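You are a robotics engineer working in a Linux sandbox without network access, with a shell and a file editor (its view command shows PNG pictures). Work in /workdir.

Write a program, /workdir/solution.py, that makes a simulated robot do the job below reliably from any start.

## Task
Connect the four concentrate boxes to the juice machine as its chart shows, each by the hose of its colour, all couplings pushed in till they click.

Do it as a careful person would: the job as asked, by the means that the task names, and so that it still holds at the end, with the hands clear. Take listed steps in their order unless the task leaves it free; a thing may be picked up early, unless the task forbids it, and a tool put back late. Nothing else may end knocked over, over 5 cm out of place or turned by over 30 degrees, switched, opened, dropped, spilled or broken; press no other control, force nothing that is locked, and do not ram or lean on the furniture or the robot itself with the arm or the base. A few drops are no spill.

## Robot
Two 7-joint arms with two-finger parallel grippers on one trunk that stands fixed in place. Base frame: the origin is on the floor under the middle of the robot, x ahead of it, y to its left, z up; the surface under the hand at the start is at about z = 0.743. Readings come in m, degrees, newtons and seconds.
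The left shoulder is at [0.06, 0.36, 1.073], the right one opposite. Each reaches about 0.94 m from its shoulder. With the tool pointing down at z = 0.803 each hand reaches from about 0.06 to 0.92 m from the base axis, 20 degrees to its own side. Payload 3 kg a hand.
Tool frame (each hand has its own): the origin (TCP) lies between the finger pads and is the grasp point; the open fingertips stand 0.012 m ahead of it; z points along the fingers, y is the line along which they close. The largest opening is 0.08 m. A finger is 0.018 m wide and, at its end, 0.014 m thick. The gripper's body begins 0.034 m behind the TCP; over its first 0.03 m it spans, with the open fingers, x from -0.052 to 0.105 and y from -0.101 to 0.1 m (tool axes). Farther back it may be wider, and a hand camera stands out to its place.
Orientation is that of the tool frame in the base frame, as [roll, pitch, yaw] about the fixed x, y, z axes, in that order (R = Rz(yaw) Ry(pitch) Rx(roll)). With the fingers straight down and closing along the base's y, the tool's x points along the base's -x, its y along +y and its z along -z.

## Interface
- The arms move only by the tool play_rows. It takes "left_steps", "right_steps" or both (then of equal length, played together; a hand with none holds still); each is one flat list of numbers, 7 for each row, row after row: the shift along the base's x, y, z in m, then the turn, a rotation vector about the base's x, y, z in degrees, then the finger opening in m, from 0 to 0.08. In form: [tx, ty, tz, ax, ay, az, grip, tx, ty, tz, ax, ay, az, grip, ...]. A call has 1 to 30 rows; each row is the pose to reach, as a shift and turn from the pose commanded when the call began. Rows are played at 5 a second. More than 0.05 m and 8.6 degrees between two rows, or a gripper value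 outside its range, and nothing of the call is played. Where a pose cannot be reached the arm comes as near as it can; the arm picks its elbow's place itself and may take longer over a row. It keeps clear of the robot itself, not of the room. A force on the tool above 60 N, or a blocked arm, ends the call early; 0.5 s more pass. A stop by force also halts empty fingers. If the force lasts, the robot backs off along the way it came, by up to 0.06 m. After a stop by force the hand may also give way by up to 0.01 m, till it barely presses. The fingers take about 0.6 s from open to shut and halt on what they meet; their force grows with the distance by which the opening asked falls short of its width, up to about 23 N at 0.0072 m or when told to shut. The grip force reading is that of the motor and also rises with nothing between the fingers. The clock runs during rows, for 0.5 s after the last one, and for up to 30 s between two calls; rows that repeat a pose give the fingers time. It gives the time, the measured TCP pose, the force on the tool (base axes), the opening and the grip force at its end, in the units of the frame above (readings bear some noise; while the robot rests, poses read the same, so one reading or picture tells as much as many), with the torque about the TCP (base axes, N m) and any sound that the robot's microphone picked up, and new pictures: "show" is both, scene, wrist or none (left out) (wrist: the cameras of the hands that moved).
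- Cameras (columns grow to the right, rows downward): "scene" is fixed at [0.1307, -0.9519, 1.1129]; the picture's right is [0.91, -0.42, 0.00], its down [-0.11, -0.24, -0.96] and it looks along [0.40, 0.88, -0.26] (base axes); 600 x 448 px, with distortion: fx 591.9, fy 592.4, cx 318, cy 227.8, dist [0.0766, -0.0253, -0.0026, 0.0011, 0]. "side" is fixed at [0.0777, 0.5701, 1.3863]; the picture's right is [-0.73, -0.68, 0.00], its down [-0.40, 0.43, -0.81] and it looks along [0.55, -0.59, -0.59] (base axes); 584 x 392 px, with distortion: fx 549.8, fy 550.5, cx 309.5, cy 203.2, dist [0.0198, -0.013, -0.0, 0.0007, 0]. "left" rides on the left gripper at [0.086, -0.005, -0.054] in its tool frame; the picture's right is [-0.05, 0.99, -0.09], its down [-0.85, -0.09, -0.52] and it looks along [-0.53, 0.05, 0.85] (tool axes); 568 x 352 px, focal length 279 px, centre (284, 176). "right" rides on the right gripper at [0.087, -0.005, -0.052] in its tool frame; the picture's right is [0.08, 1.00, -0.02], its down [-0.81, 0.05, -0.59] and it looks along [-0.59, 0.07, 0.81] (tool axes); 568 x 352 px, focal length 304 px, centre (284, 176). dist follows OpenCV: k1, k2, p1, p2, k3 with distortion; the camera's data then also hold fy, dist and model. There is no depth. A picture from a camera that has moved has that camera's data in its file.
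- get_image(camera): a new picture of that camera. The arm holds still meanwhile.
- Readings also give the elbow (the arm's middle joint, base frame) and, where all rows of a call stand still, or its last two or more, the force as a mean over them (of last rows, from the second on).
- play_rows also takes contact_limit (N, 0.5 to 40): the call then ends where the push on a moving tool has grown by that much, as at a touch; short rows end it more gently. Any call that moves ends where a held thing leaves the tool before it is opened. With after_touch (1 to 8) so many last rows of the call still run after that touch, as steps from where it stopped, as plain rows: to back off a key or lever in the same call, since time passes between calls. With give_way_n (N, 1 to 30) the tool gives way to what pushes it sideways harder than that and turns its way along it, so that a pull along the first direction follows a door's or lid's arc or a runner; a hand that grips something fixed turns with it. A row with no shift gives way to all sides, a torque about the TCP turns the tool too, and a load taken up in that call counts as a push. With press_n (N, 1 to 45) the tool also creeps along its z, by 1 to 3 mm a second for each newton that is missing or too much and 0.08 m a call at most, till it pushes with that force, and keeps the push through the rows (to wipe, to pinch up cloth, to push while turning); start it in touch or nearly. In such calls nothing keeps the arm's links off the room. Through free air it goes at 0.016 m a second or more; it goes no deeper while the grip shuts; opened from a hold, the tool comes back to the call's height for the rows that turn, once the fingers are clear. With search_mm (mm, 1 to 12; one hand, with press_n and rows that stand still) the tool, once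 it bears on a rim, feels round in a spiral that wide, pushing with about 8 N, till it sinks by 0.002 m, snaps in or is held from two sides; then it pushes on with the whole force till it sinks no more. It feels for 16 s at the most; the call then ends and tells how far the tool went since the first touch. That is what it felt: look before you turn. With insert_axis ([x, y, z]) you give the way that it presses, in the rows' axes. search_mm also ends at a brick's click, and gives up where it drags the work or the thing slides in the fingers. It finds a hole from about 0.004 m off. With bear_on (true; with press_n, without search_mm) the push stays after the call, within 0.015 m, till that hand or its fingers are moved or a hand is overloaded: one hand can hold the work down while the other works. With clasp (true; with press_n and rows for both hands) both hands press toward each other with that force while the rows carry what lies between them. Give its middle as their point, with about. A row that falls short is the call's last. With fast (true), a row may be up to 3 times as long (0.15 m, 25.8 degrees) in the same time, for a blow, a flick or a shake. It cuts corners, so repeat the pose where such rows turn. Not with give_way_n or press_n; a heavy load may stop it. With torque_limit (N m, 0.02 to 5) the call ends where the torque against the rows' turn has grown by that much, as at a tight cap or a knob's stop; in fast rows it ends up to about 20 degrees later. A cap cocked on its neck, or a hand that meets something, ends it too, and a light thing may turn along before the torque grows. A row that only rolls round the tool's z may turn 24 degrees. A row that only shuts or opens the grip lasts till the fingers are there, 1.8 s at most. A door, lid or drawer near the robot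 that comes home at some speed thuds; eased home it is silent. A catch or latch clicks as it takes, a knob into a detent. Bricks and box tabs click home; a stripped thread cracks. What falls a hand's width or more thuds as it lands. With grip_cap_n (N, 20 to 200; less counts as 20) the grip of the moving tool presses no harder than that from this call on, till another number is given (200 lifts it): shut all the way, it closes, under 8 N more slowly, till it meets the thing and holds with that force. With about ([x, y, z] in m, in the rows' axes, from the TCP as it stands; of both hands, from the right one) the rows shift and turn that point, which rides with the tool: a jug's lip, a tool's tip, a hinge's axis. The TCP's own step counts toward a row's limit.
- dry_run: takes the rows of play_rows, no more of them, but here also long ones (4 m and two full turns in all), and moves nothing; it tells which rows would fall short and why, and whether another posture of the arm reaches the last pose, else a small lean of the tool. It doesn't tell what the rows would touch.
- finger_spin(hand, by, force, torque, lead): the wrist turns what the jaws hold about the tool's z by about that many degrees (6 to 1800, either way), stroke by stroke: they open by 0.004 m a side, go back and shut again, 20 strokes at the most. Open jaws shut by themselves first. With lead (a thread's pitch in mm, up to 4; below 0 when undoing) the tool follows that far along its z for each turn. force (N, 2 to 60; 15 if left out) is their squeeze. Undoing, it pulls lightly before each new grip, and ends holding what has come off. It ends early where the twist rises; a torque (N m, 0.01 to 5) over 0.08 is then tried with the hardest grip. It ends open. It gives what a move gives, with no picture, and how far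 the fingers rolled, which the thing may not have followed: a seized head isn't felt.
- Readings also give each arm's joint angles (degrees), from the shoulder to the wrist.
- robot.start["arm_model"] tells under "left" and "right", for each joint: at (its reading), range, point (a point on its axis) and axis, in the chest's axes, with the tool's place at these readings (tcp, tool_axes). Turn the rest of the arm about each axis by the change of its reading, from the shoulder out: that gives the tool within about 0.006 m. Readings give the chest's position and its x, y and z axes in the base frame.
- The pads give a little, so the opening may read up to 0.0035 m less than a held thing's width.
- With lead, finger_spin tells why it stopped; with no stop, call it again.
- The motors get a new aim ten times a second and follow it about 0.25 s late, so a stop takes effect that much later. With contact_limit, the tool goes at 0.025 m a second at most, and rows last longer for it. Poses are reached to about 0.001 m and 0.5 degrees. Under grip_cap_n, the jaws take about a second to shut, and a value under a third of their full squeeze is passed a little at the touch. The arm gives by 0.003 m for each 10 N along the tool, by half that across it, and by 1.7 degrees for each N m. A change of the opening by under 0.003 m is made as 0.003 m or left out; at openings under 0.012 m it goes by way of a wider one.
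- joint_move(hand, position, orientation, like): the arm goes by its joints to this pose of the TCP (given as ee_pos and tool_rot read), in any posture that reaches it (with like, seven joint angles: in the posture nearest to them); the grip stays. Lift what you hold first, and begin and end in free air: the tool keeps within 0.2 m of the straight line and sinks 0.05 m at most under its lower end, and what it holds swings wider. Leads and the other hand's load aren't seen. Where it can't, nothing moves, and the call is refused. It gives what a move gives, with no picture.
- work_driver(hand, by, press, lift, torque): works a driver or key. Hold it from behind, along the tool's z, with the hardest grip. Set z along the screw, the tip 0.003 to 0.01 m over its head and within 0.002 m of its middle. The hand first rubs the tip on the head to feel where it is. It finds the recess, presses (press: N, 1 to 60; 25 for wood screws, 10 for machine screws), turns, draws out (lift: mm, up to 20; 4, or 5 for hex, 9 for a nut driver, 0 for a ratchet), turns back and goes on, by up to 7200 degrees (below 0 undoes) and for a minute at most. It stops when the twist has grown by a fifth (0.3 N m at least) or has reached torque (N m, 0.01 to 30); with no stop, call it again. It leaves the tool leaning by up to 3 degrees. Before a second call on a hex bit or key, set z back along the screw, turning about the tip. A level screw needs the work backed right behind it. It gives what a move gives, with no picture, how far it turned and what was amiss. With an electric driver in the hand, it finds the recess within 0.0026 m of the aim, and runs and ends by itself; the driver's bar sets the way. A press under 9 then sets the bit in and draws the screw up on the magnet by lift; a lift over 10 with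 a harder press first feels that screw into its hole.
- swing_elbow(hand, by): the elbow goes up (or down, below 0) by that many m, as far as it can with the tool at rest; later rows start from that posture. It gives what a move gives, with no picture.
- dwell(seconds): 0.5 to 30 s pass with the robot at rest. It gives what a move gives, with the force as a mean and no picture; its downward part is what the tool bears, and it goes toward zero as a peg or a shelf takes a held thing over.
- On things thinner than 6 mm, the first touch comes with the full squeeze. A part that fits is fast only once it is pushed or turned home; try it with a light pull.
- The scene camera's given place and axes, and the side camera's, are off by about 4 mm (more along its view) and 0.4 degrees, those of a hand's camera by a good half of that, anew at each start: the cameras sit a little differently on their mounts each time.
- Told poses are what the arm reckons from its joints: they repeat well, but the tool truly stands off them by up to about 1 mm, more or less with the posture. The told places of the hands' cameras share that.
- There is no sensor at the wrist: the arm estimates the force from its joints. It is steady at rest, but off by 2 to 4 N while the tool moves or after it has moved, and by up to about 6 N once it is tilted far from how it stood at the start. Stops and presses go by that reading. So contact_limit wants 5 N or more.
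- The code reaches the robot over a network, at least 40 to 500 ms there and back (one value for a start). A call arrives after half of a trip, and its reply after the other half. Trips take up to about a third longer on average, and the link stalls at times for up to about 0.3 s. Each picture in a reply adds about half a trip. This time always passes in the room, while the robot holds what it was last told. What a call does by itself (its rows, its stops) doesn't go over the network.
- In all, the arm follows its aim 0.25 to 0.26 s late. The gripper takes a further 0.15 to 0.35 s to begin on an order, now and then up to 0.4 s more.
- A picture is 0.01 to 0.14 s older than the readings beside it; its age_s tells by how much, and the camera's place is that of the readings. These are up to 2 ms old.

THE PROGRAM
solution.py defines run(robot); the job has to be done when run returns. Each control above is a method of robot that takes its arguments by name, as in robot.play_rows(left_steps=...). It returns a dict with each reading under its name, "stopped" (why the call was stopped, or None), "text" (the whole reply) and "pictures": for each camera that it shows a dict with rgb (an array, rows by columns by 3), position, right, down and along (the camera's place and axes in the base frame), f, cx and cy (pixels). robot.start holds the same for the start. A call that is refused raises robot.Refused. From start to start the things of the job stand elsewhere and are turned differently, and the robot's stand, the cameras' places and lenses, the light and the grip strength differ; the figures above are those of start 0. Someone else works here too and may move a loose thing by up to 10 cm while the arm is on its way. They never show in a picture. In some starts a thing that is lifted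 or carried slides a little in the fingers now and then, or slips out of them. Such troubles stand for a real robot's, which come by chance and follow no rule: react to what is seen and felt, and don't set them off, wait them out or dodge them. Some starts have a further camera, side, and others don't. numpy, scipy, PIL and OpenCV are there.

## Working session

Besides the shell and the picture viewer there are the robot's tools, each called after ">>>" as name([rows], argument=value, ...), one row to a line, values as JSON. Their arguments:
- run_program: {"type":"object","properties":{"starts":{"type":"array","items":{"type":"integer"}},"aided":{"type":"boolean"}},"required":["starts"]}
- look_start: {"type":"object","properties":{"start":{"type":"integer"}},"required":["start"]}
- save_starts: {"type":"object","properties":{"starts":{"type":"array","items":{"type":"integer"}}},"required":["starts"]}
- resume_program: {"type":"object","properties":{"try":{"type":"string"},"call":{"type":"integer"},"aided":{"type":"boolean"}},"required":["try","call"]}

Start 0 reads:
clock: 0.0
left_ee_pos: [0.6458, 0.1646, 1.0387]
left_tool_rot: [-180.0, 0.0, 180.0]
left_force: [0.0, 0.0, 0.0]
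left_torque: [0.0, 0.0, 0.0]
left_finger_gap: 0.0799
left_grasp_force: 0.0
left_joint angles: [13.2, 13.6, 5.6, 105.7, -1.5, 60.8, 19.4]
left_elbow: [0.2079, 0.317, 1.361]
right_ee_pos: [0.5407, -0.397, 1.1074]
right_tool_rot: [-180.0, 0.0, 180.0]
right_force: [0.0, 0.0, 0.0]
right_torque: [0.0, 0.0, 0.0]
right_finger_gap: 0.0799
right_grasp_force: 0.1
right_joint angles: [-3.9, -12.8, -0.5, 127.4, -0.1, 65.4, -4.3]
right_elbow: [0.071, -0.3611, 1.399]
chest position: [0.0, 0.0002, 1.073]
chest axes: [[1.0, -0.0001, 0.0], [0.0001, 1.0, 0.0], [0.0, 0.0, 1.0]]
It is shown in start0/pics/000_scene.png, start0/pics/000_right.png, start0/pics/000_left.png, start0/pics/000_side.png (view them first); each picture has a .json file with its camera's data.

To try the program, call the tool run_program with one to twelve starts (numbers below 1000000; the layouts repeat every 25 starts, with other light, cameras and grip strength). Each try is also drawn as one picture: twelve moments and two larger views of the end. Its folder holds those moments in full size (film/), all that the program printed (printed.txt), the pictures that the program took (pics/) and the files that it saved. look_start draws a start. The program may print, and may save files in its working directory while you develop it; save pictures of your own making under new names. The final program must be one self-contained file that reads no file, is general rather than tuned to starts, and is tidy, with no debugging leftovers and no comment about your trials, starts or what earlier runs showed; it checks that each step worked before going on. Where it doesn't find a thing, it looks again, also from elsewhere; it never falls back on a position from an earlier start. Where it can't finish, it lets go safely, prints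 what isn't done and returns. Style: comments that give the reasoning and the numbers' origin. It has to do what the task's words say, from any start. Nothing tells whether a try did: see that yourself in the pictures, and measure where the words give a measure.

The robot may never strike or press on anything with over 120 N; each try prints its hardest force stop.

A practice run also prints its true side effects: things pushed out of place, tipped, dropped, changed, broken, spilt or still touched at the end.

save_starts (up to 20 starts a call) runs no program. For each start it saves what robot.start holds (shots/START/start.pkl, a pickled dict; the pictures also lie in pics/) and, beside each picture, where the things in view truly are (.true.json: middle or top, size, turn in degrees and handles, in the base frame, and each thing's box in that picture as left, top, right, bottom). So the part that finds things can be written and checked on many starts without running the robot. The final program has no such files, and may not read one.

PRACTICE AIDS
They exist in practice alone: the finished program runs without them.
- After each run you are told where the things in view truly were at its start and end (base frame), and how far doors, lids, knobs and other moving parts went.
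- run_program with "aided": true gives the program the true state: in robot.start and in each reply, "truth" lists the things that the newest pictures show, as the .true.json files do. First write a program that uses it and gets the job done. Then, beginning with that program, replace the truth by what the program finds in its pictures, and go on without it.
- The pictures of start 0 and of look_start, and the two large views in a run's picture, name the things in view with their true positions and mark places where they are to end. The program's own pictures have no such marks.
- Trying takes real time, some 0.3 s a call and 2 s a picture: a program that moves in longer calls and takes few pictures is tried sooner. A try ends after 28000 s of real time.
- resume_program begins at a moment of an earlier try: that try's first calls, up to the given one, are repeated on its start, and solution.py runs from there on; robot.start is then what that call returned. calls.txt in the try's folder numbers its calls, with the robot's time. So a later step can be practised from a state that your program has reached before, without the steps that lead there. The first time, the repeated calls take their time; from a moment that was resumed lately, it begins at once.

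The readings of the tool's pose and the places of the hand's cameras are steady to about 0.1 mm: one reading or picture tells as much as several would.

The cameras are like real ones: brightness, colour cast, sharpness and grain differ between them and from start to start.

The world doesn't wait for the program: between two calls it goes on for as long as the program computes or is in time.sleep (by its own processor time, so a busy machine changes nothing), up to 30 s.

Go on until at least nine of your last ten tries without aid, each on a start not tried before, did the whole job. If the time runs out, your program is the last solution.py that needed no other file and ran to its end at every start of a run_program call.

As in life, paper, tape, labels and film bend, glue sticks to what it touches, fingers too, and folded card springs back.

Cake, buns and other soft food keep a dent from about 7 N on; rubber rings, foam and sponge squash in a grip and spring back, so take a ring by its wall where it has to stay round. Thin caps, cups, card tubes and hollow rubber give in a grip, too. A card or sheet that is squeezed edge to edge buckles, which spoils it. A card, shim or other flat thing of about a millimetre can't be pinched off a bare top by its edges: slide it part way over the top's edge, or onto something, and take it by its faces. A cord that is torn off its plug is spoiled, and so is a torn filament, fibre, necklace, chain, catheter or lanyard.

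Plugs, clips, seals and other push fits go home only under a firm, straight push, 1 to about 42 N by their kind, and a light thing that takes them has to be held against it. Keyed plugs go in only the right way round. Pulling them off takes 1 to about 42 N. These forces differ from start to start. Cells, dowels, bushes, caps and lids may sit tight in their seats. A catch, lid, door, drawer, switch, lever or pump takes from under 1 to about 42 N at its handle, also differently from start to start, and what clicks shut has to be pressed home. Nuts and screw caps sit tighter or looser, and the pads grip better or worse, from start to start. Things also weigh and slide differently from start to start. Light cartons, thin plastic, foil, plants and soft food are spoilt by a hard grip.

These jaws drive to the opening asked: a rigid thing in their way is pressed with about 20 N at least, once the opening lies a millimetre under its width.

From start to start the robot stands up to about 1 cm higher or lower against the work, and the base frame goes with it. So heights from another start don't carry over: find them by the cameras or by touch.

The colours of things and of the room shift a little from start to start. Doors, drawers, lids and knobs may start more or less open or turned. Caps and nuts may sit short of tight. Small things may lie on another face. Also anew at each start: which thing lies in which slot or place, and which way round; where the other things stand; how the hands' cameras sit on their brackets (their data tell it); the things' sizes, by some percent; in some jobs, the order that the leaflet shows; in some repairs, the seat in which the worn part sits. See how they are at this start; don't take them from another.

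```bash
cd /workdir && ls -laR . | head -50 && cat start0/pics/*.json && nproc && free -g && python3 -c "import cv2, scipy, numpy; print(cv2.__version__, scipy.__version__, numpy.__version__)"; pip list 2>/dev/null
```

```text
.:
total 16
drwxr-xr-x  4 agent agent 4096 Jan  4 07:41 .
drwxr-xr-x 22 root  root  4096 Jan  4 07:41 ..
drwxr-xr-x  2 agent agent 4096 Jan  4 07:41 pics
drwxr-xr-x  3 agent agent 4096 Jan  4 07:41 start0

./pics:
total 8
drwxr-xr-x 2 agent agent 4096 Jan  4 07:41 .
drwxr-xr-x 4 agent agent 4096 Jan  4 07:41 ..

./start0:
total 12
drwxr-xr-x 3 agent agent 4096 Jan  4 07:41 .
drwxr-xr-x 4 agent agent 4096 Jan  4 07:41 ..
drwxr-xr-x 2 agent agent 4096 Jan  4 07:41 pics

./start0/pics:
total 1312
drwxr-xr-x 2 agent agent   4096 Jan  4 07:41 .
drwxr-xr-x 3 agent agent   4096 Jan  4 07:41 ..
-rw-r--r-- 1 agent agent    196 Jan  1  1970 000_left.json
-rw-r--r-- 1 agent agent 300963 Jan  1  1970 000_left.png
-rw-r--r-- 1 agent agent    196 Jan  1  1970 000_right.json
-rw-r--r-- 1 agent agent 267645 Jan  1  1970 000_right.png
-rw-r--r-- 1 agent agent    278 Jan  1  1970 000_scene.json
-rw-r--r-- 1 agent agent 399241 Jan  1  1970 000_scene.png
-rw-r--r-- 1 agent agent    273 Jan  1  1970 000_side.json
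-rw-r--r-- 1 agent agent 340157 Jan  1  1970 000_side.png
{"position": [0.5592, 0.1581, 1.0935], "right": [0.0471, 0.9945, 0.0936], "down": [0.848, -0.0894, 0.5225], "along": [0.528, 0.0548, -0.8475], "f": 279.3, "cx": 284.0, "cy": 176.0, "age_s": 0.041}{"position": [0.4546, -0.4031, 1.158], "right": [-0.08, 0.9965, 0.0244], "down": [0.8063, 0.0502, 0.5894], "along": [0.5861, 0.0669, -0.8075], "f": 304.0, "cx": 284.0, "cy": 176.0, "age_s": 0.044}{"position": [0.1307, -0.9519, 1.1129], "right": [0.9088, -0.4172, 0.0], "down": [-0.1105, -0.2407, -0.9643], "along": [0.4023, 0.8763, -0.2649], "f": 591.9, "cx": 318.0, "cy": 227.8, "fy": 592.4, "dist": [0.0766, -0.0253, -0.0026, 0.0011, 0], "model": "radial", "age_s": 0.048}{"position": [0.0777, 0.5701, 1.3863], "right": [-0.7341, -0.679, 0.0], "down": [-0.3981, 0.4303, -0.8102], "along": [0.5501, -0.5947, -0.5862], "f": 549.8, "cx": 309.5, "cy": 203.2, "fy": 550.5, "dist": [0.0198, -0.013, -0.0, 0.0007, 0], "model": "radial", "age_s": 0.042}2
               total        used        free      shared  buff/cache   available
Mem:               3           0           3           0           0           3
Swap:              0           0           0
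4.12.0 1.16.1 2.3.5
```

View /workdir/start0/pics/000_scene.png

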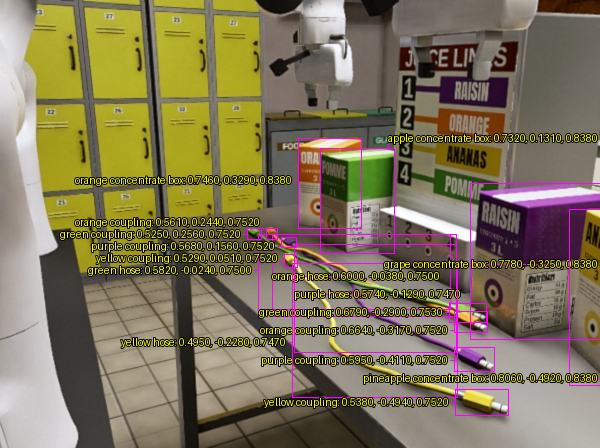

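View /workdir/start0/pics/000_right.png

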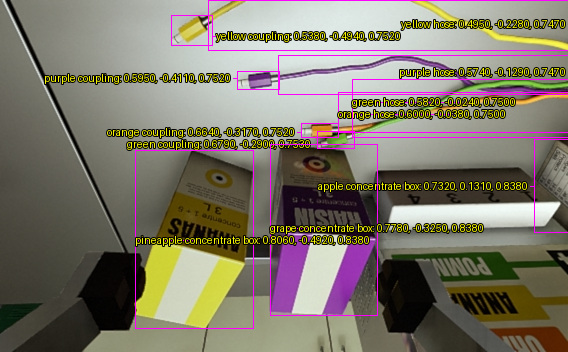

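View /workdir/start0/pics/000_left.png

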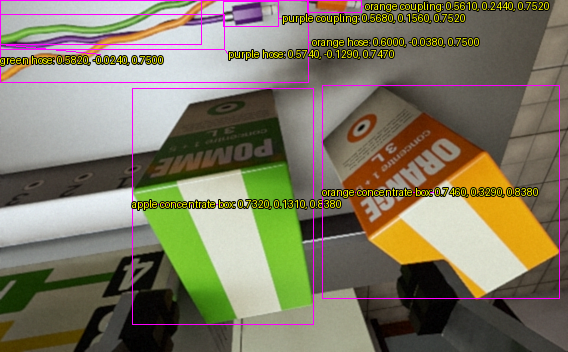

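View /workdir/start0/pics/000_side.png

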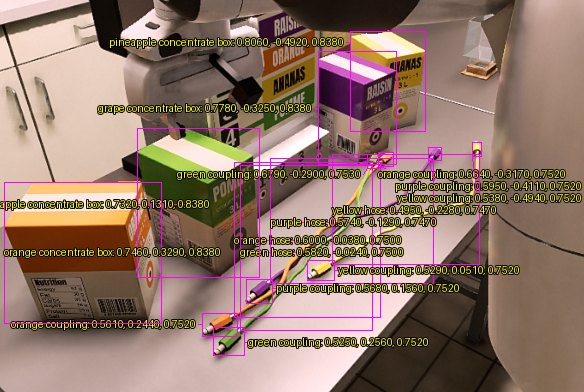

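>>> save_starts(starts=[0,1,2,3,4,5,6,7,8,9,10,11,12])

```text
shots/0: start.pkl, pics/000_scene.true.json, pics/000_right.true.json, pics/000_left.true.json, pics/000_side.true.json
shots/1: start.pkl, pics/000_scene.true.json, pics/000_right.true.json, pics/000_left.true.json, pics/000_side.true.json
shots/2: start.pkl, pics/000_scene.true.json, pics/000_right.true.json, pics/000_left.true.json, pics/000_side.true.json
shots/3: start.pkl, pics/000_scene.true.json, pics/000_right.true.json, pics/000_left.true.json, pics/000_side.true.json
shots/4: start.pkl, pics/000_scene.true.json, pics/000_right.true.json, pics/000_left.true.json, pics/000_side.true.json
shots/5: start.pkl, pics/000_scene.true.json, pics/000_right.true.json, pics/000_left.true.json, pics/000_side.true.json
shots/6: start.pkl, pics/000_scene.true.json, pics/000_right.true.json, pics/000_left.true.json, pics/000_side.true.json
shots/7: start.pkl, pics/000_scene.true.json, pics/000_right.true.json, pics/000_left.true.json, pics/000_side.true.json
shots/8: start.pkl, pics/000_scene.true.json, pics/000_right.true.json, pics/000_left.true.json, pics/000_side.true.json
shots/9: start.pkl, pics/000_scene.true.json, pics/000_right.true.json, pics/000_left.true.json, pics/000_side.true.json
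shots/10: start.pkl, pics/000_scene.true.json, pics/000_right.true.json, pics/000_left.true.json, pics/000_side.true.json
shots/11: start.pkl, pics/000_scene.true.json, pics/000_right.true.json, pics/000_left.true.json, pics/000_side.true.json
shots/12: start.pkl, pics/000_scene.true.json, pics/000_right.true.json, pics/000_left.true.json, pics/000_side.true.json
```

```bash
cd /workdir && ls shots/0/pics && cat shots/0/pics/000_scene.true.json && echo && python3 -c "
import pickle
d=pickle.load(open('shots/0/start.pkl','rb'))
for k,v in d.items():
    if k=='pictures':
        for c,p in v.items():
            print(c,{a:(b.shape if a=='rgb' else b) for a,b in p.items()})
    else: print(k,repr(v))
"
```

```text
000_left.json
000_left.png
000_left.true.json
000_right.json
000_right.png
000_right.true.json
000_scene.json
000_scene.png
000_scene.true.json
000_side.json
000_side.png
000_side.true.json
{"time_s": 0.0, "things": [{"name": "orange hose", "centre": [0.6, -0.038, 0.75], "corners": [[0.557, 0.218, 0.752], [0.661, -0.291, 0.752], [0.661, -0.291, 0.752], [0.557, 0.218, 0.752]], "top_z": 0.756, "box": [272, 234, 456, 316]}, {"name": "orange coupling", "centre": [0.561, 0.244, 0.752], "size": [0.018, 0.018, 0.056], "yaw": -8.0, "tilt": 90, "foot_top_z": [0.742, 0.762], "box": [266, 228, 277, 239]}, {"name": "orange coupling", "centre": [0.664, -0.317, 0.752], "size": [0.018, 0.018, 0.056], "yaw": 162.0, "tilt": 90, "foot_top_z": [0.743, 0.761], "box": [454, 311, 487, 332]}, {"name": "green hose", "centre": [0.582, -0.024, 0.75], "corners": [[0.528, 0.23, 0.752], [0.668, -0.267, 0.754], [0.668, -0.267, 0.754], [0.528, 0.23, 0.752]], "top_z": 0.755, "box": [258, 234, 450, 309]}, {"name": "green coupling", "centre": [0.525, 0.256, 0.752], "size": [0.018, 0.018, 0.056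], "yaw": 174.0, "tilt": 90, "foot_top_z": [0.743, 0.761], "box": [247, 228, 261, 239]}, {"name": "green coupling", "centre": [0.679, -0.29, 0.753], "size": [0.018, 0.018, 0.056], "yaw": -64.0, "tilt": 86, "foot_top_z": [0.742, 0.763], "box": [449, 303, 486, 322]}, {"name": "purple hose", "centre": [0.574, -0.129, 0.747], "corners": [[0.589, -0.386, 0.752], [0.589, -0.386, 0.752], [0.57, 0.13, 0.752], [0.57, 0.13, 0.752]], "top_z": 0.752, "box": [294, 244, 456, 352]}, {"name": "purple coupling", "centre": [0.568, 0.156, 0.752], "size": [0.018, 0.018, 0.056], "yaw": 156.0, "tilt": 90, "foot_top_z": [0.743, 0.761], "box": [281, 237, 296, 247]}, {"name": "purple coupling", "centre": [0.595, -0.411, 0.752], "size": [0.018, 0.018, 0.056], "yaw": -177.0, "tilt": 90, "foot_top_z": [0.743, 0.761], "box": [454, 347, 494, 371]}, {"name": "yellow hose", "centre": [0.495, -0.228, 0.747], "corners": [[0.524, -0.472, 0.752], [0.524, -0.472, 0.752], [0.526, 0.026, 0.752], [0.526, 0.026, 0.752]], "top_z": 0.752, "box": [292, 263, 457, 397]}, {"name": "yellow coupling", "centre": [0.529, 0.051, 0.752], "size": [0.018, 0.018, 0.056], "yaw": 172.0, "tilt": 90, "foot_top_z": [0.743, 0.761], "box": [284, 254, 297, 267]}, {"name": "yellow coupling", "centre": [0.538, -0.494, 0.752], "size": [0.018, 0.018, 0.056], "yaw": -150.0, "tilt": 90, "foot_top_z": [0.743, 0.761], "box": [455, 389, 508, 415]}, {"name": "apple concentrate box", "centre": [0.732, 0.131, 0.838], "size": [0.105, 0.16, 0.19], "yaw": -83.0, "tilt": 0, "foot_top_z": [0.743, 0.933], "box": [320, 148, 394, 253]}, {"name": "orange concentrate box", "centre": [0.746, 0.329, 0.838], "size": [0.105, 0.16, 0.19], "yaw": -46.0, "tilt": 0, "foot_top_z": [0.743, 0.933], "box": [298, 138, 361, 228]}, {"name": "grape concentrate box", "centre":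 [0.778, -0.325, 0.838], "size": [0.105, 0.16, 0.19], "yaw": -93.0, "tilt": 0, "foot_top_z": [0.743, 0.933], "box": [470, 183, 622, 339]}, {"name": "pineapple concentrate box", "centre": [0.806, -0.492, 0.838], "size": [0.105, 0.16, 0.19], "yaw": -111.0, "tilt": 0, "foot_top_z": [0.743, 0.933], "box": [569, 209, 638, 385]}]}
stopped None
text 'clock: 0.0\nleft_ee_pos: [0.6458, 0.1646, 1.0387]\nleft_tool_rot: [-180.0, 0.0, 180.0]\nleft_force: [0.0, 0.0, 0.0]\nleft_torque: [0.0, 0.0, 0.0]\nleft_finger_gap: 0.0799\nleft_grasp_force: 0.0\nleft_joint angles: [13.2, 13.6, 5.6, 105.7, -1.5, 60.8, 19.4]\nleft_elbow: [0.2079, 0.317, 1.361]\nright_ee_pos: [0.5407, -0.397, 1.1074]\nright_tool_rot: [-180.0, 0.0, 180.0]\nright_force: [0.0, 0.0, 0.0]\nright_torque: [0.0, 0.0, 0.0]\nright_finger_gap: 0.0799\nright_grasp_force: 0.1\nright_joint angles: [-3.9, -12.8, -0.5, 127.4, -0.1, 65.4, -4.3]\nright_elbow: [0.071, -0.3611, 1.399]\nchest position: [0.0, 0.0002, 1.073]\nchest axes: [[1.0, -0.0001, 0.0], [0.0001, 1.0, 0.0], [0.0, 0.0, 1.0]]'
clock 0.0
left_ee_pos [0.6458, 0.1646, 1.0387]
left_tool_rot [-180.0, 0.0, 180.0]
left_force [0.0, 0.0, 0.0]
left_torque [0.0, 0.0, 0.0]
left_finger_gap 0.0799
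left_grasp_force 0.0
left_joint angles [13.2, 13.6, 5.6, 105.7, -1.5, 60.8, 19.4]
left_elbow [0.2079, 0.317, 1.361]
right_ee_pos [0.5407, -0.397, 1.1074]
right_tool_rot [-180.0, 0.0, 180.0]
right_force [0.0, 0.0, 0.0]
right_torque [0.0, 0.0, 0.0]
right_finger_gap 0.0799
right_grasp_force 0.1
right_joint angles [-3.9, -12.8, -0.5, 127.4, -0.1, 65.4, -4.3]
right_elbow [0.071, -0.3611, 1.399]
chest position [0.0, 0.0002, 1.073]
chest axes [[1.0, -0.0001, 0.0], [0.0001, 1.0, 0.0], [0.0, 0.0, 1.0]]
scene {'position': array([ 0.1307, -0.9519,  1.1129]), 'right': array([ 0.9088, -0.4172,  0.    ]), 'down': array([-0.1105, -0.2407, -0.9643]), 'along': array([ 0.4023,  0.8763, -0.2649]), 'f': 591.9, 'cx': 318.0, 'cy': 227.8, 'fy': 592.4, 'dist': array([ 0.0766, -0.0253, -0.0026,  0.0011,  0.    ]), 'model': 'radial', 'age_s': 0.048, 'rgb': (448, 600, 3)}
right {'position': array([ 0.4546, -0.4031,  1.158 ]), 'right': array([-0.08  ,  0.9965,  0.0244]), 'down': array([0.8063, 0.0502, 0.5894]), 'along': array([ 0.5861,  0.0669, -0.8075]), 'f': 304.0, 'cx': 284.0, 'cy': 176.0, 'age_s': 0.044, 'rgb': (352, 568, 3)}
left {'position': array([0.5592, 0.1581, 1.0935]), 'right': array([0.0471, 0.9945, 0.0936]), 'down': array([ 0.848 , -0.0894,  0.5225]), 'along': array([ 0.528 ,  0.0548, -0.8475]), 'f': 279.3, 'cx': 284.0, 'cy': 176.0, 'age_s': 0.041, 'rgb': (352, 568, 3)}
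side {'position': array([0.0777, 0.5701, 1.3863]), 'right': array([-0.7341, -0.679 ,  0.    ]), 'down': array([-0.3981,  0.4303, -0.8102]), 'along': array([ 0.5501, -0.5947, -0.5862]), 'f': 549.8, 'cx': 309.5, 'cy': 203.2, 'fy': 550.5, 'dist': array([ 0.0198, -0.013 , -0.    ,  0.0007,  0.    ]), 'model': 'radial', 'age_s': 0.042, 'rgb': (392, 584, 3)}
arm_model {'left': {'at': [13.22, 13.56, 5.64, 105.71, -1.52, 60.8, 19.45], 'range': [[-164.0, 164.0], [-99.0, 99.0], [-164.0, 164.0], [6.0, 174.0], [-164.0, 164.0], [-33.0, 179.0], [-209.0, 119.0]], 'point': [[0.06, 0.36, 0.0], [0.06, 0.36, 0.0], [0.1321, 0.3431, 0.3072], [0.208, 0.3169, 0.2879], [0.5627, 0.1939, 0.1727], [0.5627, 0.1939, 0.1727], [0.6457, 0.1646, 0.0657]], 'axis': [[0.0, 0.0, -1.0], [0.2288, 0.9735, 0.0], [-0.2282, 0.0536, -0.9721], [0.3207, 0.9469, -0.0231], [-0.8232, 0.2907, 0.4877], [0.333, 0.9429, 0.0001], [-0.0002, 0.0, 1.0]], 'slides': [False, False, False, False, False, False, False], 'tcp': [0.6457, 0.1646, -0.0343], 'tool_axes': [[-1.0, 0.0001, -0.0002], [0.0001, 1.0, 0.0], [0.0002, 0.0, -1.0]]}, 'right': {'at': [-3.93, -12.76, -0.45, 127.39, -0.12, 65.38, -4.35], 'range': [[-164.0, 164.0], [-99.0, 99.0], [-164.0, 164.0], [6.0, 174.0], [-164.0, 164.0], [-33.0, 179.0], [-209.0, 119.0]], 'point': [[0.06, -0.36, 0.0], [0.06, -0.36, 0.0], [-0.0096, -0.3552, 0.3082], [0.0706, -0.3614, 0.3264], [0.4529, -0.3904, 0.2413], [0.4529, -0.3904, 0.2413], [0.5407, -0.3971, 0.1343]], 'axis': [[0.0, 0.0, 1.0], [0.0685, 0.9977, 0.0], [-0.2203, 0.0151, 0.9753], [0.0762, 0.9971, 0.0017], [0.9064, -0.0685, -0.4168], [0.0753, 0.9972, -0.0002], [-0.0002, -0.0002, -1.0]], 'slides': [False, False, False, False, False, False, False], 'tcp': [0.5406, -0.3971, 0.0343], 'tool_axes': [[-1.0, -0.0005, 0.0002], [-0.0005, 1.0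, -0.0002], [-0.0002, -0.0002, -1.0]]}}
```

```bash
cd /workdir && mkdir -p dev view && cat > dev/mont.py <<'E'
import sys,cv2,numpy as np
def mont(files,out,cols=3,scale=1.0):
    ims=[cv2.imread(f) if isinstance(f,str) else f for f in files]
    h=max(i.shape[0] for i in ims);w=max(i.shape[1] for i in ims)
    rows=(len(ims)+cols-1)//cols
    M=np.zeros((rows*h,cols*w,3),np.uint8)
    for k,i in enumerate(ims):
        M[(k//cols)*h:(k//cols)*h+i.shape[0],(k%cols)*w:(k%cols)*w+i.shape[1]]=i
        if isinstance(files[k],str): cv2.putText(M,'/'.join(files[k].split('/')[-3:]),((k%cols)*w+3,(k//cols)*h+12),0,0.4,(0,255,255),1)
    if scale!=1: M=cv2.resize(M,None,fx=scale,fy=scale,interpolation=cv2.INTER_CUBIC if scale>1 else cv2.INTER_AREA)
    cv2.imwrite(out,M)
if __name__=='__main__':
    mont(sys.argv[4:],sys.argv[1],int(sys.argv[2]),float(sys.argv[3]))
E
python3 dev/mont.py view/a.png 2 1.6 shots/0/pics/*.png; python3 dev/mont.py view/b.png 3 1 shots/{1,2,3,4,5,6,7,8,9}/pics/000_scene.png;python3 dev/mont.py view/c.png 3 1 shots/{1,2,3,4,5,6,7,8,9}/pics/000_side.png; ls shots/*/pics/*side.png
```

```text
shots/0/pics/000_side.png
shots/1/pics/000_side.png
shots/10/pics/000_side.png
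shots/11/pics/000_side.png
shots/12/pics/000_side.png
shots/2/pics/000_side.png
shots/3/pics/000_side.png
shots/4/pics/000_side.png
shots/5/pics/000_side.png
shots/6/pics/000_side.png
shots/7/pics/000_side.png
shots/8/pics/000_side.png
shots/9/pics/000_side.png
```

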